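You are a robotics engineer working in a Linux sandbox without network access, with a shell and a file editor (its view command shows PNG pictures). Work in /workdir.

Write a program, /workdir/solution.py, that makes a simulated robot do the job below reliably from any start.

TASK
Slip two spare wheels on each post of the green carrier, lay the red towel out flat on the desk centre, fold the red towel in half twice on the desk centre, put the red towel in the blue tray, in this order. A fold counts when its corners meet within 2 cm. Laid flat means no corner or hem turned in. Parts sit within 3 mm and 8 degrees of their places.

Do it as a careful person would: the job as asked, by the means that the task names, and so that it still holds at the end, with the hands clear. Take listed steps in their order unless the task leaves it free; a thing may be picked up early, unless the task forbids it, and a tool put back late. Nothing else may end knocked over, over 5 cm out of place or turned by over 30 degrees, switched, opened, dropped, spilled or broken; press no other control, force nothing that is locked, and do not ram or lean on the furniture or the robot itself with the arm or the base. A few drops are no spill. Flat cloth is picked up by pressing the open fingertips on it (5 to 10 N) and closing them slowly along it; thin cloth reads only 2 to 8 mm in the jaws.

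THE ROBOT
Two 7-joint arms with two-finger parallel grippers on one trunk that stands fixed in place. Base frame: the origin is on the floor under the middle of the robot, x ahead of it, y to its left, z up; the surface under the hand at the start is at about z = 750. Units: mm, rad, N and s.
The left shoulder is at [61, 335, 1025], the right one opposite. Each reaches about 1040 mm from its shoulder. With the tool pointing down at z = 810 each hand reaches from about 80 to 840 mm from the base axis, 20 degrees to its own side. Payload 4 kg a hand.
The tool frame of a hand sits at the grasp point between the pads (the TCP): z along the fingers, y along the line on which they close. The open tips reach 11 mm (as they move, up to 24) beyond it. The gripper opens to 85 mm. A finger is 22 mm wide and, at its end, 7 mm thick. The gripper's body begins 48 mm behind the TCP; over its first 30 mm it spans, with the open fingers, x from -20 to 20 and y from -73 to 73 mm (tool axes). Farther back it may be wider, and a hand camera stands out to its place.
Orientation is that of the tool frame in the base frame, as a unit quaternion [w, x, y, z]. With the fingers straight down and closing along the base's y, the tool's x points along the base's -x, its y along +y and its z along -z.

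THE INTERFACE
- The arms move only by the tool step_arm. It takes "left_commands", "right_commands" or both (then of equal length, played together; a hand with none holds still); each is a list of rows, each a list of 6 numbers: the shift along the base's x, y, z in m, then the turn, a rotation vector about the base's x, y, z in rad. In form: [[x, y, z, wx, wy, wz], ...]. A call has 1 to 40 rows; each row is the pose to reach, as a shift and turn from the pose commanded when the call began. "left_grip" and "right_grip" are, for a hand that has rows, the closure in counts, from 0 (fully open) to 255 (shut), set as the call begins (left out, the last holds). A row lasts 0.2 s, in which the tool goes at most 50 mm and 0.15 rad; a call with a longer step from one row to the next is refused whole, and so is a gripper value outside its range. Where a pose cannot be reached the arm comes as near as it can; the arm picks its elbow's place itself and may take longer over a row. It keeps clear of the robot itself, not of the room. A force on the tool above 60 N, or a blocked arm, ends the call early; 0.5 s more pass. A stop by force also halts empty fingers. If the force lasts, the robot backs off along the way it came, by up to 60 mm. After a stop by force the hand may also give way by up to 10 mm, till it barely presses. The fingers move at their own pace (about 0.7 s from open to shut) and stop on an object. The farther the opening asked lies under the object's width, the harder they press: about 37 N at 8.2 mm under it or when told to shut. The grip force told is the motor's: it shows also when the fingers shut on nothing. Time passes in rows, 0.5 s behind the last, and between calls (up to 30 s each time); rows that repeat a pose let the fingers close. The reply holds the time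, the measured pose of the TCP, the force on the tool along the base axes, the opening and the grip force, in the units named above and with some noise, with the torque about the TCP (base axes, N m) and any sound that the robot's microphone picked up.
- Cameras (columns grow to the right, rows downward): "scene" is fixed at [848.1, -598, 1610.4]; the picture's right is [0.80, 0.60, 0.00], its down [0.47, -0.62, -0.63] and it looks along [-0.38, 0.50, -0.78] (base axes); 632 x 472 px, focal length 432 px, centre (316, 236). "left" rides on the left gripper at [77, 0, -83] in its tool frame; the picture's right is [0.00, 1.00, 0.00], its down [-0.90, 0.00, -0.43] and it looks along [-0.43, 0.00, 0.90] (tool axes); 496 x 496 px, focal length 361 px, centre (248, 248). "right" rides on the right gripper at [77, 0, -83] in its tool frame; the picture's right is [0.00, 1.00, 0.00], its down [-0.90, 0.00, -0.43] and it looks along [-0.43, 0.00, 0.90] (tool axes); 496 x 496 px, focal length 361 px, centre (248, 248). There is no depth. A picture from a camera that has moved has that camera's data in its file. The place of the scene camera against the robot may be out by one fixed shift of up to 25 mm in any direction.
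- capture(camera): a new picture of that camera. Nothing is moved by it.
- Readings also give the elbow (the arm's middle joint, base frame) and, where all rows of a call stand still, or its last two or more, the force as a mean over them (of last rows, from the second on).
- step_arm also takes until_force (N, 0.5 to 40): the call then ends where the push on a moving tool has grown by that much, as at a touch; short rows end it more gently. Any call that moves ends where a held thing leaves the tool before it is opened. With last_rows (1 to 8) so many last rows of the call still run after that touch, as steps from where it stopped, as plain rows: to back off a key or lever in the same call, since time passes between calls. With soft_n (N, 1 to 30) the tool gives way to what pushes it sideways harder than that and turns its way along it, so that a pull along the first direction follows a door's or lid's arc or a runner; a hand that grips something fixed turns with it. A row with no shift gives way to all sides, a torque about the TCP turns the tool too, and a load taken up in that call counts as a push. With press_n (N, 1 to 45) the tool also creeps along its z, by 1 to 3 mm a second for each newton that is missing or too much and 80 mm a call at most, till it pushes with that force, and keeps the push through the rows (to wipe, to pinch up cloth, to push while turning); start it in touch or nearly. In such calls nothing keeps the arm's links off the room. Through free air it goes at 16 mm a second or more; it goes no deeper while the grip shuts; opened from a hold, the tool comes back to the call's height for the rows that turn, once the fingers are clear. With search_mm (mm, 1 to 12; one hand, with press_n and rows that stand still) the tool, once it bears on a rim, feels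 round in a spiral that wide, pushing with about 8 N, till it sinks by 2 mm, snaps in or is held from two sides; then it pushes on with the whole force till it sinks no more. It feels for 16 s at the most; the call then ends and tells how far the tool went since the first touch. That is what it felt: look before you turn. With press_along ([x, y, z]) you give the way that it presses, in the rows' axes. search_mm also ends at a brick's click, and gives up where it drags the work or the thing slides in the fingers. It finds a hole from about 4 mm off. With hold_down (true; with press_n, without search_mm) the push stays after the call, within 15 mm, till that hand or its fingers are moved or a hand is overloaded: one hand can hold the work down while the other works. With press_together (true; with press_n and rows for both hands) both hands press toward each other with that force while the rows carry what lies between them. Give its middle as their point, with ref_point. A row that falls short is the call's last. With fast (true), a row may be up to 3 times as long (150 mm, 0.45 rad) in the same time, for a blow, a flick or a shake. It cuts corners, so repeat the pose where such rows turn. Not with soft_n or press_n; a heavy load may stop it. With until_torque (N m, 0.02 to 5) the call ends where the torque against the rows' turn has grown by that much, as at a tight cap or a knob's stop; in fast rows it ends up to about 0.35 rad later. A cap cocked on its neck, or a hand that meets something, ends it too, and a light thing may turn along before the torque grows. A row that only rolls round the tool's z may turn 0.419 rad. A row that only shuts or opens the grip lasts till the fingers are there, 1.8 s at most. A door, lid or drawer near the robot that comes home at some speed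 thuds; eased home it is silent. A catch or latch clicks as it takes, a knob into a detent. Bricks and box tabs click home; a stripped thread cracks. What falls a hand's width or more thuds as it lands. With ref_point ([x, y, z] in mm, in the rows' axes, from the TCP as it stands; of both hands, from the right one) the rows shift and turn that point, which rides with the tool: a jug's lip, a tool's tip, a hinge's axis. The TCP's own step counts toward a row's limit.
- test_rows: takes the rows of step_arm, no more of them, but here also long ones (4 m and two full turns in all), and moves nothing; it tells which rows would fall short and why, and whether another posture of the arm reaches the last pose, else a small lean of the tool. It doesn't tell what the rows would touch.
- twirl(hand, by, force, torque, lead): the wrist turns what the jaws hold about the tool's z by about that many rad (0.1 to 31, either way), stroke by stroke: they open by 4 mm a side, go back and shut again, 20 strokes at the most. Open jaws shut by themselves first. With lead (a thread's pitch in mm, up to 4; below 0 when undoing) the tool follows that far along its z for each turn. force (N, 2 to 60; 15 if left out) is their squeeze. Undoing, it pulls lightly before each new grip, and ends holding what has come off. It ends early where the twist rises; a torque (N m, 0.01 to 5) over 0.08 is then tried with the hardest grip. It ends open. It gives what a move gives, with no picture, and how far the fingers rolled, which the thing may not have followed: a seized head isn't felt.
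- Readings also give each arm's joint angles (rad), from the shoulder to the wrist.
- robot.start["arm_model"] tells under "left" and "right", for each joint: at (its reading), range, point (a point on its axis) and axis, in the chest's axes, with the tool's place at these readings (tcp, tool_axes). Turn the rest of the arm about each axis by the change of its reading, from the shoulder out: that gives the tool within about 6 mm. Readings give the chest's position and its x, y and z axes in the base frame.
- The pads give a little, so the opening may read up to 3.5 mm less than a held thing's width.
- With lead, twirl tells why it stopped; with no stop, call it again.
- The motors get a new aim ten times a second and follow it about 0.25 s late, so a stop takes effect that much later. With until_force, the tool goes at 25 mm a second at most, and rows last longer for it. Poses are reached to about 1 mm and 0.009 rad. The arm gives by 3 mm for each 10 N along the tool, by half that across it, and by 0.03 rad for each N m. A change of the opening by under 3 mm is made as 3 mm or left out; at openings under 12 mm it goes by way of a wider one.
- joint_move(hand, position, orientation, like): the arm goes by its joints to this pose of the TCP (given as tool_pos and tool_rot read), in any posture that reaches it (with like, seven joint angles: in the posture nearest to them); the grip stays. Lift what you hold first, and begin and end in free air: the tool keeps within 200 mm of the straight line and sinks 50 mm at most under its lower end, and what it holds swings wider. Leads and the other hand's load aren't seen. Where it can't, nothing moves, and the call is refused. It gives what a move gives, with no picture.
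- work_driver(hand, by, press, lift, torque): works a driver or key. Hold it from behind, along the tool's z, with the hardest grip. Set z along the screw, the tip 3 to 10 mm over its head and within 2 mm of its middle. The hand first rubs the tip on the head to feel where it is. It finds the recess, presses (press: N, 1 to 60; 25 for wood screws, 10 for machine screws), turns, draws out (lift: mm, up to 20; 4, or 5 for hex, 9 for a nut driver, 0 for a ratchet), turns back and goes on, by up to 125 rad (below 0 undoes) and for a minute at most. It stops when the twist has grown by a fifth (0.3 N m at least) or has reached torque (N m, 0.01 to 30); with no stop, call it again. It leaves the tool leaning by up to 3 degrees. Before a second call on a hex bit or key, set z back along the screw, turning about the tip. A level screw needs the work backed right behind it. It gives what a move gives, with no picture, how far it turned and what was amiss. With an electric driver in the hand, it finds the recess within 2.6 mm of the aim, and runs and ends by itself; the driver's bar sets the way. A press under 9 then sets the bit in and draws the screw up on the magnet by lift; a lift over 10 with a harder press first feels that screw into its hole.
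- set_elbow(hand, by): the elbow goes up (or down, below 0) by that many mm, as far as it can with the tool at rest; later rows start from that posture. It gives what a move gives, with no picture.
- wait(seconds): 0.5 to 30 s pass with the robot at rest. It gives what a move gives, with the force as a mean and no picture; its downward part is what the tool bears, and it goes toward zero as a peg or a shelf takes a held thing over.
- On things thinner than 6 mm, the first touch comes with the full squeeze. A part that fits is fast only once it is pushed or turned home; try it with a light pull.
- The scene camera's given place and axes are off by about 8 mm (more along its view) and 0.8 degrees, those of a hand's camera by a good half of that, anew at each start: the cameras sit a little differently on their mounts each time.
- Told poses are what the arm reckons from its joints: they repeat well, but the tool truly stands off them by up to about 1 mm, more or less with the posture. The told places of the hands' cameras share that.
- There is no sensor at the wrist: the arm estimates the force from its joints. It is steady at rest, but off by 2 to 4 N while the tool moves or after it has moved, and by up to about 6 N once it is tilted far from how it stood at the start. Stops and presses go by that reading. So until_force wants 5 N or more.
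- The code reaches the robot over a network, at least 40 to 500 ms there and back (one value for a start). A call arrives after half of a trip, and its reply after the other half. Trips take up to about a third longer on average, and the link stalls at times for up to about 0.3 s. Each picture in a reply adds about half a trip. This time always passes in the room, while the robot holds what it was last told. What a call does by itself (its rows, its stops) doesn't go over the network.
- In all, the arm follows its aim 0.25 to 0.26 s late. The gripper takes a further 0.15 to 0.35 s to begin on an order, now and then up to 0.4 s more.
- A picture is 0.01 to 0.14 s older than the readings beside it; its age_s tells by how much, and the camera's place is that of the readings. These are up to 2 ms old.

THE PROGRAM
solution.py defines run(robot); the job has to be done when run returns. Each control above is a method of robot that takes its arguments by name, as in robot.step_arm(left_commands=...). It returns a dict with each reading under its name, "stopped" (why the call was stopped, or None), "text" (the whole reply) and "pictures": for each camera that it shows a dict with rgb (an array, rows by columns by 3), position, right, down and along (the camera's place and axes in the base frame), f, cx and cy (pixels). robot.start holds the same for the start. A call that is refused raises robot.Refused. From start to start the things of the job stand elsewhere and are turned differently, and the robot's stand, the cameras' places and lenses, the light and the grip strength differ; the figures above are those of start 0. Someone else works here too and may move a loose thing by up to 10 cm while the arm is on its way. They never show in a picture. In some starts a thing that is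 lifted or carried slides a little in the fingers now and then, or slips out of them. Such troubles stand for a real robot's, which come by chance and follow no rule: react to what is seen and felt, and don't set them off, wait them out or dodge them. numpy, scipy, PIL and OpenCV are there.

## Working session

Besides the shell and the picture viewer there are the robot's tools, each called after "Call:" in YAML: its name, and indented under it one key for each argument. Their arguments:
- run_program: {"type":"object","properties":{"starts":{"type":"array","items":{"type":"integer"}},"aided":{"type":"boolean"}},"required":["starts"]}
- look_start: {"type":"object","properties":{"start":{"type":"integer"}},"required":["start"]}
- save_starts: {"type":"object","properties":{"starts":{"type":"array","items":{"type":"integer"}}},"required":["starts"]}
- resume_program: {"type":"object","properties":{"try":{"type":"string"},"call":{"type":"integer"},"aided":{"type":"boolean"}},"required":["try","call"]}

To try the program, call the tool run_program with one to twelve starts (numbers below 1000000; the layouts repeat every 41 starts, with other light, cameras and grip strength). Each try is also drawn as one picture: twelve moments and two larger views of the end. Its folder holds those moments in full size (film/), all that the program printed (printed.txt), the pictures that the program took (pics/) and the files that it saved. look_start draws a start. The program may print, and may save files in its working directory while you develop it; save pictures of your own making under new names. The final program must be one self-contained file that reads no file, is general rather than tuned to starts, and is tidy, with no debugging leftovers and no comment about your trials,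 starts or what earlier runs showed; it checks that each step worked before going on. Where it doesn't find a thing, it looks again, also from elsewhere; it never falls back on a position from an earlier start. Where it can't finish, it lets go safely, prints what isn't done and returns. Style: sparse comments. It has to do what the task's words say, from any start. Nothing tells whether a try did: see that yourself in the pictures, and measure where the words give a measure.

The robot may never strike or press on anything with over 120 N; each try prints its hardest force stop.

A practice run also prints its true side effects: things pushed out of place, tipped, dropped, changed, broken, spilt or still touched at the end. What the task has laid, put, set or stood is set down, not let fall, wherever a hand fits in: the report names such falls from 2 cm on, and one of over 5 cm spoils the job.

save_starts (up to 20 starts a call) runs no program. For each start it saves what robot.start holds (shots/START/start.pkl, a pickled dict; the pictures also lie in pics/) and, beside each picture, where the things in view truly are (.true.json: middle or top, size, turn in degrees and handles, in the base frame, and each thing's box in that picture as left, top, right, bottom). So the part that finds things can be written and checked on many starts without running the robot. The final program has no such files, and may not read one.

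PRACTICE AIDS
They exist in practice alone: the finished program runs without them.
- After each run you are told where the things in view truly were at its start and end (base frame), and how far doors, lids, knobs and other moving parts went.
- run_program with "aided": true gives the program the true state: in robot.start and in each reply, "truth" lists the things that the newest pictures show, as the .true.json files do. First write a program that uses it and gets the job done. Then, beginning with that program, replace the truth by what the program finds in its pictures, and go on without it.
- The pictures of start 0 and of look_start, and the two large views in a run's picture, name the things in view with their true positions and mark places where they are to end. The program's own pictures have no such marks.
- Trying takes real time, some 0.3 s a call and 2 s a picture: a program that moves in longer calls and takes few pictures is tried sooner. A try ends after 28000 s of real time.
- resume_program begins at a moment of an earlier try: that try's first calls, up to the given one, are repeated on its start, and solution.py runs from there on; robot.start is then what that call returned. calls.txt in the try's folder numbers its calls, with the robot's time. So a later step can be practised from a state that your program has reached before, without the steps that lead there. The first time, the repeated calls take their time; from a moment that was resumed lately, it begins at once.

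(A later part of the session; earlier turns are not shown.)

View /workdir/v/a.png

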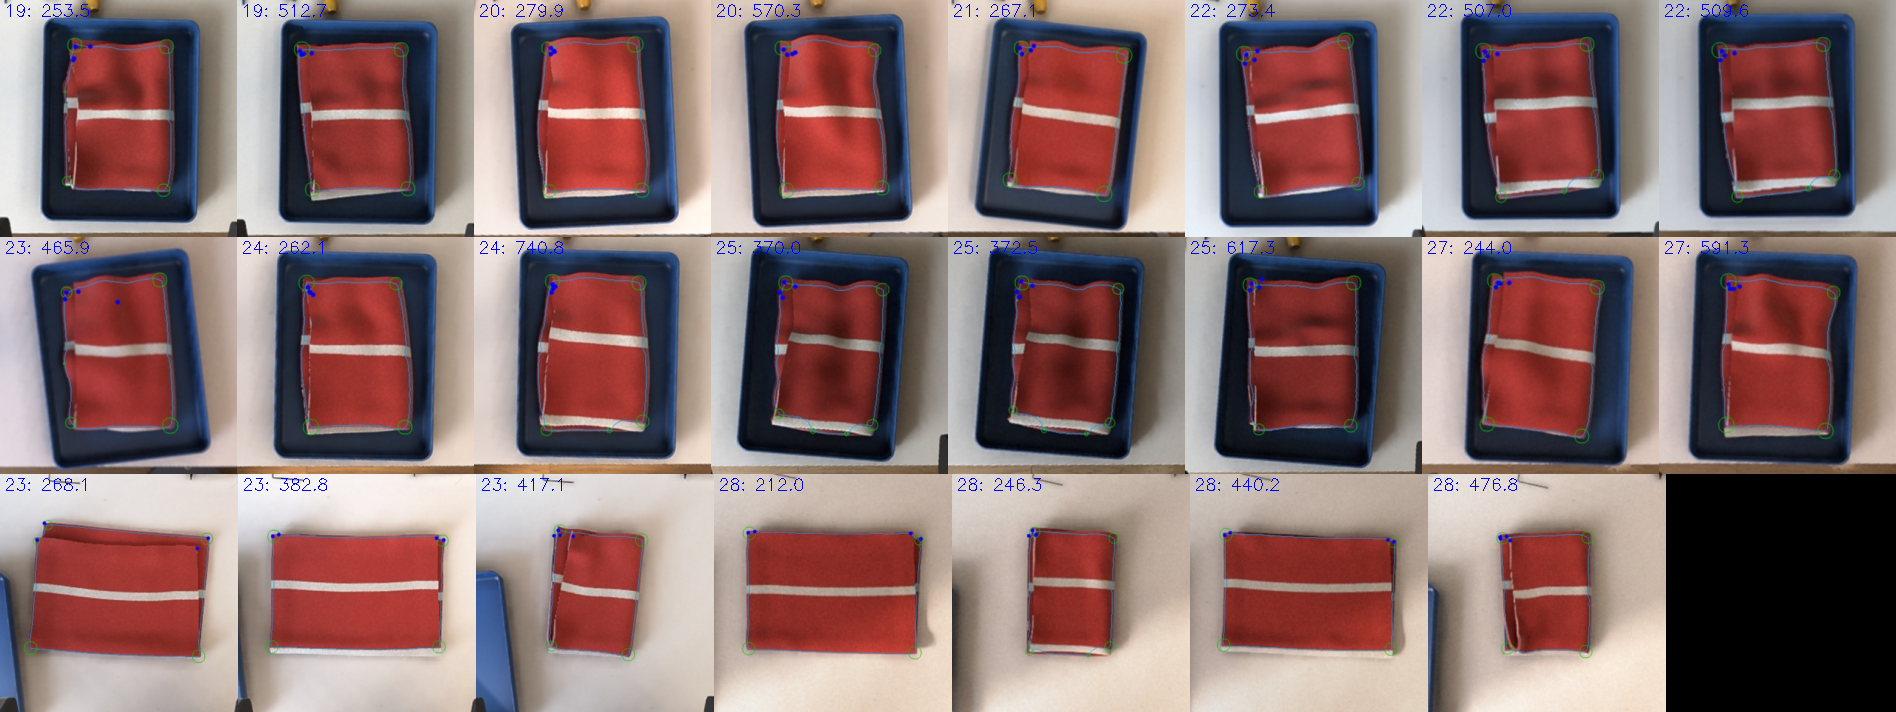

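```bash
cd /workdir; ls; wc -l src/*; cat b.sh; cat dev/r_cycle.py; cat src/00_head.py src/05_log.py src/10_view.py
```

```text
b.sh
dev
pics
runs
shots
solution.py
src
start0
v
v.sh
   65 src/00_head.py
   27 src/05_log.py
  126 src/10_view.py
  226 src/20_parts.py
  172 src/30_cloth.py
  208 src/40_rig.py
  192 src/50_wheels.py
  384 src/60_towel.py
 1400 total
#!/bin/bash
cat src/[0-8]*.py dev/$1.py > solution.py; python -m pyflakes solution.py 2>/dev/null; python -c "import ast;ast.parse(open('solution.py').read())"
P = {}


def run(robot):
    import os
    rng = np.random.default_rng(int.from_bytes(os.urandom(4), 'little'))
    rig = Rig(robot)
    rig.repose('left', *parking('left'))
    m = Mounting(rig)
    try:
        m.locate()
        m.see_carrier()
        self = Laundry(rig, m.carrier)
        self.survey()
        for _ in range(2):
            P.update(a=32, b=int(rng.choice([56, 62])), aim=33, skew=3, shift=11, fore=13, over=47)
            LOG('verdict', P['b'])
            self.find_tray()
            self.bearer = min(HANDS, key=lambda hand: norm(self.desk.tray[0] - SHOULDER[hand][:2]))
            towel = self.folded(self.first_fold, self.spread(), HALVED)
            towel = towel and self.folded(self.second_fold, towel, QUARTERED)
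            LOG('verdict', bool(towel and self.stow(towel) and self.in_tray()))
    except GiveUp as e:
        print('Not done:', e)
    print('END', rig.state['clock'])
"""Mounts four wheels on the carrier, then flattens the towel, folds it twice and puts it in the tray."""
import itertools
from collections import namedtuple
from functools import partial

import cv2
import numpy as np
from scipy import ndimage
from scipy.optimize import least_squares
from scipy.spatial.transform import Rotation as Rot

HANDS = ('left', 'right')
SHOULDER = {'left': np.array([61., 335., 1025.]), 'right': np.array([61., -335., 1025.])}
UP = np.array([0., 0., 1.])
DESK = 750.
LENS_AT, LENS_ALONG = np.array([77., 0., -83.]), np.array([-.43, 0., .903])


class GiveUp(Exception):
    """A step could not be finished."""


def unit(v):
    v = np.asarray(v, float)
    return v / np.maximum(np.linalg.norm(v, axis=-1, keepdims=True), 1e-9)


def norm(v):
    return np.linalg.norm(v, axis=-1)


def at(xy, z):
    xy = np.asarray(xy, float)[..., :2]
    return np.concatenate([xy, np.broadcast_to(z, xy.shape[:-1])[..., None]], -1)


def cross2(a, b):
    return a[..., 0] * b[..., 1] - a[..., 1] * b[..., 0]


def left_of(v):
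    return np.stack([-v[..., 1], v[..., 0]], -1)


def heading(v):
    return float(np.degrees(np.arctan2(v[1], v[0])))


def toward(degrees):
    return np.stack([np.cos(np.radians(degrees)), np.sin(np.radians(degrees))], -1)


def between(a, b):
    return float(np.degrees(np.arccos(np.clip(unit(a) @ unit(b), -1, 1))))


def swing(a, b):
    """The shortest rotation that takes direction a to direction b."""
    return Rot.from_rotvec(unit(np.cross(a, b)) * np.radians(between(a, b)))


def tip_length(opening):
    return np.interp(opening, [0, 20, 45, 65, 85], [24, 23.5, 21, 17, 11])


np.set_printoptions(precision=2, suppress=True, linewidth=200)


def LOG(*a):
    import re
    with open('log.txt', 'a') as f:
        print(re.sub(r'(\.\d\d)\d+', r'\1', ' '.join(str(x) for x in a).replace('array', '').replace('np.float64', '')), file=f)


def LOGPIC(rig, view, t, marks=()):
    im = t.plan.warp(view, view.rgb, 753).copy()
    P = lambda p: tuple(np.round(t.plan.cells(p)).astype(int))
    if t.found:
        cv2.polylines(im, [np.round(t.plan.cells(t.outline)).astype(np.int32)], True, (0, 160, 255), 1)
        for k in t.tips():
            cv2.circle(im, P(k.point), int(2 + 10 * k.score), (0, 200, 0), 1)
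    for th in rig.state.get('truth', []):
        if th['name'] == 'red towel':
            for c in th['own_corners']:
                cv2.circle(im, P(np.array(c)), 3, (0, 0, 255), -1)
    for hand, (p, r) in dict(marks).items():
        y = r.apply([0, 18, 0])
        cv2.line(im, P(p - y), P(p + y), (255, 255, 0) if hand == 'left' else (0, 0, 0), 3)
        cv2.line(im, P(p), P(p + r.apply([40, 0, 0])), (255, 255, 0) if hand == 'left' else (0, 0, 0), 1)
    c = np.round(t.plan.cells(t.middle)) if t.found else (420, 420)
    im = cv2.getRectSubPix(im, (540, 540), (float(c[0]), float(c[1])))
    cv2.imwrite('plan_%05d.jpg' % (10 * rig.state['clock']), np.ascontiguousarray(im.transpose(1, 0, 2)[::-1, ::-1, ::-1]))
# ---------------------------------------------------------------- cameras

class View:
    """A picture with its camera's place, corrected by the mount's error (shift in mm, turn in rad)."""

    def __init__(self, picture, error=np.zeros(6)):
        self.rgb = np.ascontiguousarray(np.asarray(picture['rgb'])[..., :3], np.uint8)
        self.f = float(picture['f'])
        self.centre = np.array([picture['cx'], picture['cy']], float) - .5
        axes = np.array([picture['right'], picture['down'], picture['along']], float).T
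        self.told = np.array(picture['position'], float), Rot.from_matrix(axes).as_matrix()
        self.clear = np.ones(self.rgb.shape[:2], np.uint8)
        self.correct(error)

    def correct(self, error):
        place, axes = self.told
        self.place = place + axes @ error[:3]
        self.axes = axes @ Rot.from_rotvec(error[3:]).as_matrix()

    def project(self, points):
        q = (np.asarray(points, float) - self.place) @ self.axes
        return self.centre + self.f * q[..., :2] / np.maximum(q[..., 2:], 1.)

    def rays(self, pixels):
        return unit(at((np.asarray(pixels, float) - self.centre) / self.f, 1.) @ self.axes.T)

    def on_level(self, pixels, z):
        rays = self.rays(pixels)
        return self.place + rays * (z - self.place[2]) / np.minimum(rays[..., 2:], -1e-3)

    def inside(self, pixels, margin=3):
        size = np.array(self.rgb.shape[1::-1])
        return np.all((pixels >= margin) & (pixels <= size - 1 - margin), -1)

    def hide_fingers(self, place, turn, opening):
        gap = opening / 2 - 1.5
        for side in (-1, 1):
            for box in (((-13, 13), (gap, gap + 11), (-30, tip_length(opening) + 2)), ((-21, 21), (gap, gap + 32), (-55, -22)),
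                        ((-21, 21), (0, 75), (-60, -47))):
                corners = place + turn.apply(np.array(list(itertools.product(*box))) * [1, side, 1])
                cv2.fillConvexPoly(self.clear, cv2.convexHull(self.project(corners).clip(-3000, 3000).astype(np.int32)), 0)

    def size_of(self, mm, point):
        return mm * self.f / max((point - self.place) @ self.axes[:, 2], 1.)


def sample(image, pixels):
    return ndimage.map_coordinates(image, [pixels[..., 1], pixels[..., 0]], order=1, mode='nearest', output=float)


def triangulate(places, rays, track):
    across = np.eye(3) - rays[:, :, None] * rays[:, None, :]
    a, b = np.zeros((track.max() + 1, 3, 3)), np.zeros((track.max() + 1, 3))
    np.add.at(a, track, across)
    np.add.at(b, track, np.einsum('nij,nj->ni', across, places))
    return np.linalg.solve(a + 1e-9 * np.eye(3), b[..., None])[..., 0]


class Plan:
    """A square grid on the desk, seen from above."""

    def __init__(self, middle, half, step=1.):
        self.origin, self.step, self.n = np.asarray(middle, float)[:2] - half, step, int(2 * half / step)

    def places(self, cells):
        return self.origin + np.asarray(cells, float) * self.step

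    def cells(self, places):
        return (np.asarray(places, float)[..., :2] - self.origin) / self.step

    def grid(self):
        return self.places(np.stack(np.meshgrid(np.arange(self.n), np.arange(self.n)), -1))

    def warp(self, view, image, z):
        pixels = view.project(at(self.grid(), z)).astype(np.float32)
        return cv2.remap(image, pixels, None, cv2.INTER_LINEAR)


def feature_tracks(views, middle):
    """Rows of (track, view, column, row) for marks on the desk that three or more views share."""
    plan, level, flat, clear = Plan(middle, 300, .75), DESK + 12, [], []
    for view in views:
        grey = np.log(plan.warp(view, view.rgb[..., 1], level).astype(np.float32) + 25)
        flat.append(np.clip(128 + 200 * (cv2.GaussianBlur(grey, (0, 0), 1.2) - cv2.GaussianBlur(grey, (0, 0), 7)), 0, 255).astype(np.uint8))
        clear.append(cv2.erode(plan.warp(view, view.clear, level), np.ones((21, 21))))
    marks = cv2.goodFeaturesToTrack(flat[0], 300, .02, 8, mask=clear[0], blockSize=7)
    if marks is None:
        return np.zeros((0, 4))
    rows, count = [], np.zeros(len(marks))
    for n, view in enumerate(views):
        there, found, _ = cv2.calcOpticalFlowPyrLK(flat[0], flat[n], marks, None, winSize=(17, 17), maxLevel=3)
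        back = cv2.calcOpticalFlowPyrLK(flat[n], flat[0], there, None, winSize=(17, 17), maxLevel=3)[0]
        good = (found[:, 0] > 0) & (norm(back - marks)[:, 0] < .4) & (sample(clear[n], there[:, 0]) > .5)
        for k in np.flatnonzero(good):
            a, b = (cv2.getRectSubPix(im, (15, 15), tuple(map(float, p[k, 0]))) for im, p in ((flat[0], marks), (flat[n], there)))
            if cv2.matchTemplate(a, b, cv2.TM_CCOEFF_NORMED)[0, 0] > .85:
                rows.append((k, n, *view.project(at(plan.places(there[k, 0]), level))))
                count[k] += 1
    return np.array([r for r in rows if count[r[0]] >= 3]).reshape(-1, 4)


def mount_error(views, middle):
    """The error of a hand camera's mount that makes its views agree, or None."""
    rows = feature_tracks(views, middle)

    def misses(error):
        places, rays, seen = np.zeros((len(rows), 3)), np.zeros((len(rows), 3)), np.zeros((len(rows), 2))
        for n, view in enumerate(views):
            view.correct(error)
            places[index == n], rays[index == n] = view.place, view.rays(rows[index == n, 2:])
        points = triangulate(places, rays, track)[track]
        for n, view in enumerate(views):
            seen[index == n] = view.project(points[index == n])
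        return seen - rows[:, 2:]

    error, spread = np.zeros(6), np.array([5, 5, 5, .005, .005, .005])
    for limit in (3., 1.5, 1., 1.):
        if len(set(rows[:, 0])) < 12:
            return None
        track, index = np.unique(rows[:, 0], return_inverse=True)[1], rows[:, 1]
        error = least_squares(lambda e: np.append(misses(e), .4 * e / spread), error, x_scale=spread,
                              loss='cauchy', f_scale=limit / 2).x
        rows = rows[~np.isin(track, track[norm(misses(error)) > limit])]
    return error
```

```bash
cd /workdir; cat src/60_towel.py
```

```text
# ---------------------------------------------------------------- handling the towel

PINCH_OPENING = 36.
PRESS = {'press_n': 7, 'press_along': [0, 0, -1]}
SMOOTH = {**PRESS, 'press_n': 5}
Grip = namedtuple('Grip', 'point turn side cost')


def touching(point, turn, opening, height=0.):
    """The tool's place when its lowest fingertip is this high over a point of the desk."""
    x, y, z = np.moveaxis(turn.as_matrix(), -1, 0)
    return at(point, DESK + height + 11 * abs(x[..., 2]) + (opening / 2 + 7) * abs(y[..., 2])) - z * tip_length(opening)


def leaning(direction, degrees):
    """The turn that makes fingers which point down lean toward a direction."""
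    return Rot.from_rotvec(-np.radians(degrees) * at(left_of(direction), 0))


def wrapped(degrees):
    return (degrees + 180) % 360 - 180


class Desk:
    """The desk's free lane: u runs from the front edge away from the robot, v to the left of the lane's middle."""

    def __init__(self, edge, away, carrier, heap):
        self.origin, self.away, self.leftward, self.heading = edge, away, left_of(away), heading(away)
        self.carrier, self.heap, self.tray = carrier, heap, None

    def put_tray(self, middle, along):
        self.tray = middle, along * np.sign(along @ self.away)
        right, left = self.uv(self.carrier.corners())[:, 1].max(), self.uv(self.tray_rim())[:, 1].min()
        centre = np.median([right + 240, left - 215, self.uv(self.heap)[1] - 10])
        self.origin = self.spot(0, np.clip(centre, right + 190, left - 180) if left - right > 370 else (left + right) / 2)[:2]

    def spot(self, u, v=0., z=DESK):
        return at(self.origin + u * self.away + v * self.leftward, z)

    def uv(self, points):
        return (np.asarray(points)[..., :2] - self.origin) @ np.array([self.away, self.leftward]).T

    def tray_rim(self):
        middle, along = self.tray
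        corners = middle + np.array([[1, 1], [-1, 1], [-1, -1], [1, -1], [1, 1]]) * (TRAY / 2 + 2) @ [along, left_of(along)]
        return at(np.concatenate([np.linspace(a, b, 32) for a, b in zip(corners, corners[1:])]), DESK + 30)

    def obstacles(self):
        stacks = [Wheel(self.carrier.on_post(post, h), UP).circle(TYRE)[::4] for post in (0, 1) for h in (10, 35, 60)]
        return np.concatenate([self.tray_rim(), self.tray_rim() - 18 * UP, self.carrier.corners(), *stacks])

    def sorted(self, corners):
        """Four corners as [[near left, near right], [far left, far right]]."""
        pairs = corners[np.argsort(corners @ self.away)].reshape(2, 2, 2)
        return np.array([pair[np.argsort(-pair @ self.leftward)] for pair in pairs])


class Laundry:
    def __init__(self, rig, carrier):
        self.rig, self.carrier = rig, carrier
        self.desk, self.middle, self.view, self.bearer, self.missed = None, None, None, None, []

    def overhead(self, target, distance, side=None, hand='right'):
        pose = viewpoint(hand, at(target, DESK), distance, bearing(hand, target) if side is None else side, 25, 8)
        self.rig.travel({**{other: parking(other) for other in HANDS}, hand: pose}, grip=85, hold=2)
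        self.rig.unwind()
        self.view = self.rig.look(hand)
        return self.view

    def survey(self):
        """Find the towel and the desk's front edge."""
        away, views = unit(self.carrier.top[:2]), []
        self.middle, whole = self.carrier.top[:2] + 300 * left_of(away) - 80 * away, False
        for back, aside in ((90, 0), (0, 60), (150, -60), (50, 200), (0, -160), (200, 100), (-120, 0)):
            away = unit(self.middle)
            views.append(self.overhead(self.middle - back * away + aside * left_of(away), 540, heading(away)))
            towel = Towel(views[-1], self.middle)
            if towel.found and not whole:
                self.middle, whole = towel.middle, towel.whole
            edge = whole and front_edge(views, np.array([self.middle, self.carrier.top[:2]]))
            LOG('survey', edge, whole, self.middle)
            if edge:
                self.desk = Desk(*edge, self.carrier, self.middle)
                return
        raise GiveUp("the desk's edge was not found" if whole else 'the towel was not found')

    def find_tray(self):
        desk = self.desk
        guess = desk.tray[0] if desk.tray else desk.spot(140, desk.uv(desk.heap)[1] + 320)[:2]
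        for ahead, aside in ((0, 0), (0, 110), (0, -110), (120, 0), (-100, 0), (0, 240)):
            tray = spot_tray(self.overhead(guess + ahead * desk.away + aside * desk.leftward, 540))
            if tray:
                desk.put_tray(*tray)
                LOG('tray', tray, 'desk', desk.heading, desk.spot(205))
                return
        raise GiveUp('the tray was not found')

    def see(self, shape):
        """The towel, seen whole from above."""
        for distance, back, aside in ((500, 0, 0), (540, 0, 0), (580, 40, 0), (580, 0, 150), (580, 0, -150), (580, 150, 0)):
            view = self.overhead(self.middle - back * self.desk.away + aside * self.desk.leftward, distance, self.desk.heading)
            towel = Towel(view, self.middle, DESK + shape.height)
            if towel.found:
                self.middle = towel.middle
                if towel.whole:
                    return towel
        raise GiveUp('the towel could not be seen whole')

    def pinch(self, grips, opening=PINCH_OPENING, steps=(26, 16, 0), thick=0., inward=np.zeros(2), least=1.2):
        """Press the open fingertips on the cloth and close them. At a thick edge the hand rolls, so that both tips bear."""
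        def rolled(hand, width):
            return leaning(inward, np.degrees(np.arcsin(thick / (max(width, 13) + 7)))) * grips[hand][1]

        def poses(height):
            return {hand: (touching(grips[hand][0], rolled(hand, opening), opening, height), rolled(hand, opening)) for hand in grips}

        rig = self.rig
        rig.travel({**{hand: parking(hand) for hand in HANDS}, **poses(110)}, grip=opening)
        rig.move(poses(30), pace=25, hold=1)
        if any(norm(rig.place(hand) - place) > 14 for hand, (place, _) in poses(30).items()):
            LOG('verdict: not reached', {hand: rig.place(hand) - place for hand, (place, _) in poses(30).items()})
            self.missed += [grips[hand][0] for hand in grips]
            self.let_go(grips)
            return False
        rig.move(poses(6), pace=5, hold=1, until_force=10)
        rig.stay(grips, hold=5, **PRESS)
        for width in steps:
            rig.move({hand: (rig.place(hand), rolled(hand, width)) for hand in grips}, hold=2, grip=width, **PRESS)
        LOG('pinch', {hand: (grips[hand][0], self.tips(hand), rig.opening(hand)) for hand in grips})
        rig.shift({hand: 26 * UP for hand in grips}, pace=13)
        LOG('pinched', {hand: rig.opening(hand) for hand in grips})
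        held = self.holding(grips, least)
        if len(held) < len(grips):
            self.missed += [grips[hand][0] for hand in grips if hand not in held]
            rig.shift({hand: -18 * UP for hand in grips}, pace=10)
            self.let_go(grips)
        return len(held) == len(grips)

    def holding(self, hands, least=1.2):
        return [hand for hand in hands if least < self.rig.opening(hand) < 30]

    def tips(self, hand):
        return self.rig.place(hand) + self.rig.turn(hand).apply(24 * UP)

    def carry(self, ways, pace):
        """Lead the fingertips through lists of (point, turn). Returns whether all hands still hold the cloth."""
        poses = {hand: [reaching(hand, *step) for step in way] for hand, way in ways.items()}
        LOG('room', self.rig.room(poses))
        for _ in range(3):
            if not self.rig.follow(poses, pace=pace):
                break
            hand = next(iter(poses))
            done = np.argmin([norm(self.rig.place(hand) - place) for place, _ in poses[hand]])
            poses = {hand: way[done:] for hand, way in poses.items()}
        return len(self.holding(ways)) == len(ways)

    def let_go(self, hands, opening=40, away=np.zeros(2)):
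        self.rig.stay(hands, grip=opening)
        self.carry({hand: [(self.tips(hand) + at(away, z), self.rig.turn(hand)) for z in (45, 100)] for hand in hands}, 25)

    def corner_grips(self, hand, tip, first):
        """The best ways to take a tip; first tells whether the hem follows it counter-clockwise."""
        desk, sign = self.desk, OUTWARD[hand]
        swings, tilts, deeper = (a.ravel() for a in np.meshgrid(np.arange(-90, 136, 15), np.arange(-20, 61, 10), (0, 12, 30)))
        sides = heading(tip.inward) + 15 * np.round((bearing(hand, tip.point) + sign * swings - heading(tip.inward)) / 15)
        turns = Rot.from_euler('ZYX', np.stack([sides, -tilts, 180 + 0 * tilts], 1), degrees=True)
        facing, misses = toward(sides) @ tip.inward, sum(norm(tip.point - p) < 45 for p in self.missed)
        points = tip.point + tip.inward * (16 + 13 * abs(facing) + deeper + 6 * misses)[:, None]
        points += toward(sides) * (np.clip(tilts / 15, -1, 1) * np.where(tilts * facing > 0, 9, 4))[:, None]
        places = touching(points, turns, PINCH_OPENING)
        reach = stretch(hand, places, turns)
        room = (norm(balls(places, turns)[:, :, None] - desk.obstacles()) - HAND_BALLS[:, 3:]).min((1, 2))
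        final = sign * wrapped(sides - heading(tip.inward) + (45 if first else -45) - sign * 90)
        eased = np.clip(final, *((75, 100) if first == (hand == 'left') else (-10, 100)))
        outer = desk.uv(points)[:, 0] - 20 * abs(toward(sides + 90) @ desk.away)
        cost = (abs(tilts) / 80 + deeper / 40 + abs(final - eased) / 70 + 2.5 * np.maximum(abs(facing) - .75, 0) + 9 * (room < 4)
                + np.maximum(12 - room, 0) / 16 + np.maximum(np.maximum(reach - FAR + 8, NEAR - reach), 0) / 8 + np.maximum(-outer, 0) / 10)
        return [Grip(points[i], turns[i], desk.heading + sign * eased[i], cost[i]) for i in np.argsort(cost)[:40]]

    def choose(self, towel):
        """Grips for both hands at the ends of a short hem, or else for one hand at a corner."""
        tips, options = sorted(towel.tips(), key=lambda tip: -tip.score)[:7], []
        worth = {tip.index: tip.score - .15 * sum(norm(tip.point - p) < 45 for p in self.missed) ** 2 for tip in tips}
        ways = {(hand, tip.index, first): self.corner_grips(hand, tip, first) for hand in HANDS for tip in tips for first in (True, False)}
        for (a, b), (first, second) in itertools.product(itertools.permutations(tips, 2), (HANDS, HANDS[::-1])):
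            hem, grips = towel.hem_score(a, b), {first: ways[first, a.index, True], second: ways[second, b.index, False]}
            if hem > .05 and norm(a.point - b.point) > 110:
                left, right = (np.array([balls(touching(g.point, g.turn, PINCH_OPENING), g.turn) for g in grips[hand]]) for hand in HANDS)
                cost = np.add.outer(*([g.cost for g in grips[hand]] for hand in HANDS)) + np.maximum(20 - gap(left[:, None], right), 0) / 6
                i, j = np.unravel_index(cost.argmin(), cost.shape)
                best = {'left': grips['left'][i], 'right': grips['right'][j]}
                crossed = max(between(best['left'].point - best['right'].point, toward(90)) - 90, 0)
                options.append((worth[a.index] + worth[b.index] + hem - .5 * cost.min() - crossed / 20, best))
        for tip, hand in itertools.product(tips, HANDS):
            grip = min(ways[hand, tip.index, True][0], ways[hand, tip.index, False][0], key=lambda g: g.cost)
            options.append((worth[tip.index] + .3 - grip.cost, {hand: grip}))
        score, grips = max(options, key=lambda o: o[0], default=(-9, None))
        if score < -2:
            raise GiveUp('no corner of the towel can be taken')
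        LOG('choose', [round(o[0], 2) for o in sorted(options, key=lambda o: -o[0])[:4]], {h: (g.point, g.turn.as_euler('ZYX', degrees=True)[:2], g.side, g.cost) for h, g in grips.items()})
        return grips

    def upright(self, hand, side):
        return leaning(self.desk.leftward, -7 * OUTWARD[hand]) * pointing(side)

    def hang(self, grips):
        """Lift the towel clear of the desk and pull the held hem taut. Returns the hands' distance."""
        rig, desk = self.rig, self.desk
        start = {hand: self.tips(hand)[:2] for hand in grips}
        middle, line = np.mean(list(start.values()), 0), start['left'] - start['right'] if len(grips) > 1 else np.zeros(2)
        span, ways = np.clip(norm(line), 185, 200) * (len(grips) > 1), {hand: [] for hand in grips}
        for part, z in ((.1, 880), (.4, 990), (.7, 1080), (1, 1150)):
            half = toward(heading(line) + part * wrapped(desk.heading + 90 - heading(line))) * (norm(line) + part * (span - norm(line))) / 2
            for hand, grip in grips.items():
                a, b = (lean_and_side(hand, rig.place(hand), turn) for turn in (rig.turn(hand), self.upright(hand, grip.side)))
                point = middle + part * (desk.spot(70)[:2] - middle) + OUTWARD[hand] * half
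                ways[hand].append((at(point, z), turn_of(a + part * (b - a))))
        if not self.carry(ways, 30) or len(grips) < 2:
            return span
        rig.stay(grips, hold=1)
        rig.shift({hand: at(desk.leftward * OUTWARD[hand] * (300 - span) / 2, 0) for hand in HANDS}, pace=2.5, until_force=5)
        LOG('taut', norm(self.tips('left') - self.tips('right')), [(rig.opening(h), rig.state[h + '_ft_force']) for h in HANDS])
        return norm(self.tips('left') - self.tips('right')) - 5

    def lay(self, grips, span):
        """Draw the hanging towel over the front edge onto the desk."""
        for stage, pace in ((((-35, 1150), (-35, 900)), 45), (((40, 800), (240, 780), (376, 761)), 25)):
            self.carry({hand: [(self.desk.spot(u, OUTWARD[hand] * span / 2, z), self.upright(hand, grip.side)) for u, z in stage]
                        for hand, grip in grips.items()}, pace)
        LOG('laid', [self.rig.opening(h) for h in grips])
        self.let_go(grips)
        self.middle, self.missed = self.desk.spot(205)[:2], []

    def well_placed(self, towel):
        near, far = self.desk.uv(self.desk.sorted(towel.corners()))
        room = norm(towel.outline[:, None] - self.desk.obstacles()[:, :2]).min()
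        LOG('placed', near.ravel(), far.ravel(), room)
        return (near[:, 0].min() > 7 and far[:, 0].max() < 440 and abs(near + far)[:, 1].max() < 440 and room > 6
                and abs(heading((far - near).mean(0))) < 12 and norm(far - near).min() > 350)

    def spread(self):
        """Hang and lay the towel till it lies flat along the lane."""
        for _ in range(24):
            towel = self.see(FLAT)
            if towel.has(FLAT) and self.well_placed(towel):
                LOGPIC(self.rig, self.view, towel)
                return towel
            grips = self.choose(towel)
            LOGPIC(self.rig, self.view, towel, {h: (at(g.point, 0), g.turn) for h, g in grips.items()})
            if self.pinch(grips):
                self.lay(grips, self.hang(grips))
        raise GiveUp('the towel does not lie flat')

    def corner_seen(self, view, guess, outward, level=DESK + 3):
        """The towel's outermost point near a guess."""
        towel = Towel(view, guess, level)
        close = towel.outline[norm(towel.outline - guess) < 45] if towel.found else []
        return close[(close @ outward).argmax()] if len(close) else guess

    def match_cameras(self, corner, outward, turn):
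        """Correct the left camera on a corner that the right one has measured."""
        rig = self.rig
        rig.travel({'left': reaching('left', at(corner, DESK + 90), turn), 'right': parking('right')}, hold=2)
        view = rig.look('left')
        miss, ray = at(corner - self.corner_seen(view, corner, outward), 0), unit(at(corner, DESK) - view.place)
        if norm(miss) < 18:
            rig.errors['left'][:3] += (miss - ray * (miss @ ray)) @ view.axes
        LOG('matched', miss, rig.errors['left'])

    def frame(self, towel):
        """The near and far corners, the direction along the towel, and the one toward the hand that will carry it."""
        near, far = self.desk.sorted(towel.corners())
        along = unit((far - near).mean(0))
        return near, far, along, OUTWARD[self.bearer] * left_of(along)

    def first_fold(self, towel):
        """Take the near corners, draw the towel nearer, and lay them on the far ones."""
        near, far, along, aside = self.frame(towel)
        outward = np.outer([1, -1], left_of(along))
        turns, points = [pointing(heading(way)) for way in outward], near + 14 * along - 16 * outward
        self.match_cameras(self.corner_seen(self.view, near[0], outward[0] - along), outward[0] - along, turns[0])
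        if not self.pinch(dict(zip(HANDS, zip(points, turns)))):
            return False
        pull, span = np.clip(norm(far.mean(0)) - 710, 20, 155), norm(points[0] - points[1]) - 3
        start, far = points - pull * along, far - (pull + 18) * along
        for stage in ((0, 786), (.225, 876), (.5, 900), (.7, 866)), ((.9, 805), (1, 776)):
            # The upper layer lies a little aside, since the second fold gives it the shorter way.
            end = far.mean(0) + P['shift'] * aside + np.outer([.5, -.5], unit(far[0] - far[1])) * span
            end -= np.outer(P['aim'] - P['skew'] * outward @ aside, along)
            self.carry({hand: [(at(start[k] + part * (end[k] - start[k]), z), leaning(-outward[k], 5) * turns[k]) for part, z in stage]
                        for k, hand in enumerate(HANDS)}, 28)
            if stage[-1][0] < 1:
                LOG('fold1 guess', far.ravel())
                far = np.array([self.corner_seen(self.rig.look(hand), far[k], along + outward[k]) for k, hand in enumerate(HANDS)])
                along = -left_of(unit(far[0] - far[1]))
                LOG('fold1 seen', far.ravel())
        self.let_go(HANDS, 26)
        self.middle = far.mean(0) - SIDE / 4 * along
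        return True

    def second_fold(self, towel):
        """Take one side with one hand behind the other, and lay it on the other side."""
        near, far, along, aside = self.frame(towel)
        (source, target), backward, side = np.argsort(far @ aside), unit(near - far), heading(along)

        def least_tilt(hand):
            return next((t for t in range(16, 56, 2) if all(stretch(hand, at(far[k] - 13 * along, 775), leaning(aside, roll) * pointing(side, t)) < FAR - 15
                                                            for k, roll in ((source, 18), (target, 0)))), 56)

        outer, inner = sorted(HANDS, key=lambda hand: (least_tilt(hand), norm(self.middle - SHOULDER[hand][:2])))
        backs, turns = {outer: 13, inner: 158}, {outer: pointing(side, least_tilt(outer)), inner: pointing(side, least_tilt(outer) + 17)}
        starts = {hand: far[source] + back * backward[source] + 19 * aside for hand, back in backs.items()}
        if not self.pinch({hand: (starts[hand], turns[hand]) for hand in HANDS}, 56, (46, 36, 26, 16, 0), 6, aside, 5.5):
            return False
        corner = far[target] - 8 * aside
        for stage in ((.1, 796), (.3, 830), (.5, 846), (.7, 836)), ((.85, 814), (.95, 796)), ((1, 786),):
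            ends = {hand: corner + (back - P['fore']) * backward[target] - P['over'] * aside for hand, back in backs.items()}
            self.carry({hand: [(at(starts[hand] + part * (ends[hand] - starts[hand]), z), leaning(aside, 16 * (1 - part)) * turns[hand])
                               for part, z in stage] for hand in HANDS}, 20)
            LOG('fold2 guess', corner)
            corner = self.corner_seen(self.rig.look(outer), corner, along + aside, DESK + 11)
            LOG('fold2 seen', corner, {h: self.tips(h) for h in HANDS})
        self.let_go(HANDS, 34)
        self.middle = corner - HEM / 4 * aside - SIDE / 4 * along
        return True

    def stow(self, towel):
        """Take all layers beside the four corners, draw the towel into the tray with the rest trailing, and smooth the pinch out."""
        near, far, along, aside = self.frame(towel)
        self.find_tray()
        rig, hand, (tray, lengthwise) = self.rig, self.bearer, self.desk.tray
        point = far[(far @ aside).argmax()] - P['a'] * along - P['b'] * aside
        if not self.pinch({hand: (point, reaching(hand, at(point, 760), pointing(heading(along)))[1])}, 76, (65, 54, 43, 32, 21, 0), least=13.5):
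            return False
        axes = np.array([lengthwise, OUTWARD[hand] * left_of(lengthwise)])
        offset = np.array([along, aside]) @ (point - np.mean([near, far], (0, 1))) @ axes
        for origin, pace, steps in ((point, 25, ((15, 60), (58, 116), (97, 250))), (tray + offset, 25, ((160, 250),)),
                                    (tray + offset, 15, ((160, 194), (136, 151), (78, 107), (39, 58), (10, 50), (0, 40)))):
            if not self.carry({hand: [(at(origin - back * unit(offset), DESK + z), pointing(heading(lengthwise))) for back, z in steps]}, pace):
                break
        else:
            rig.shift({hand: -24 * UP}, pace=6, until_force=8)
            rig.stay([hand], hold=4, **SMOOTH)
            LOG('pressed', self.tips(hand), rig.opening(hand))
            for width in range(28, 77, 12):
                rig.stay([hand], hold=2, grip=width, **SMOOTH)
        self.let_go([hand], 76)
        return True

    def in_tray(self):
        """Whether the towel lies folded within the tray's rim."""
        for distance in (420, 520):
            view = self.overhead(self.desk.tray[0], distance, hand=self.bearer)
            tray, towel = spot_tray(view), Towel(view, self.desk.tray[0], DESK + STOWED.height)
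            LOGPIC(self.rig, view, towel)
            LOG('stow', True, self.desk.sorted(towel.corners()).ravel(), *[f(self.desk.sorted(towel.corners())) for f in (lambda c: norm(c[1] - c[0]), lambda c: norm(c[:, 0] - c[:, 1]))]) if towel.found else None
            if towel.found:
                self.middle = towel.middle
                if tray and towel.has(STOWED):
                    return np.all(abs((towel.outline - tray[0]) @ np.array([tray[1], left_of(tray[1])]).T) < TRAY / 2 - 2)
        return False

    def folded(self, fold, towel, shape):
        """Make a fold. Returns the towel if it then has this shape."""
        if not fold(towel):
            LOG(fold.__name__, False)
            return None
        towel = self.see(shape)
        LOGPIC(self.rig, self.view, towel)
        LOG(fold.__name__, True, self.desk.sorted(towel.corners()).ravel(), *[f(self.desk.sorted(towel.corners())) for f in (lambda c: norm(c[1] - c[0]), lambda c: norm(c[:, 0] - c[:, 1]))])
        return towel if towel.has(shape) else None

    def run(self):
        self.survey()
        for _ in range(8):
            self.find_tray()
            self.bearer = min(HANDS, key=lambda hand: norm(self.desk.tray[0] - SHOULDER[hand][:2]))
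            towel = self.folded(self.first_fold, self.spread(), HALVED)
            towel = towel and self.folded(self.second_fold, towel, QUARTERED)
            if towel and self.stow(towel) and self.in_tray():
                return
        raise GiveUp('the towel did not come out neatly')
```

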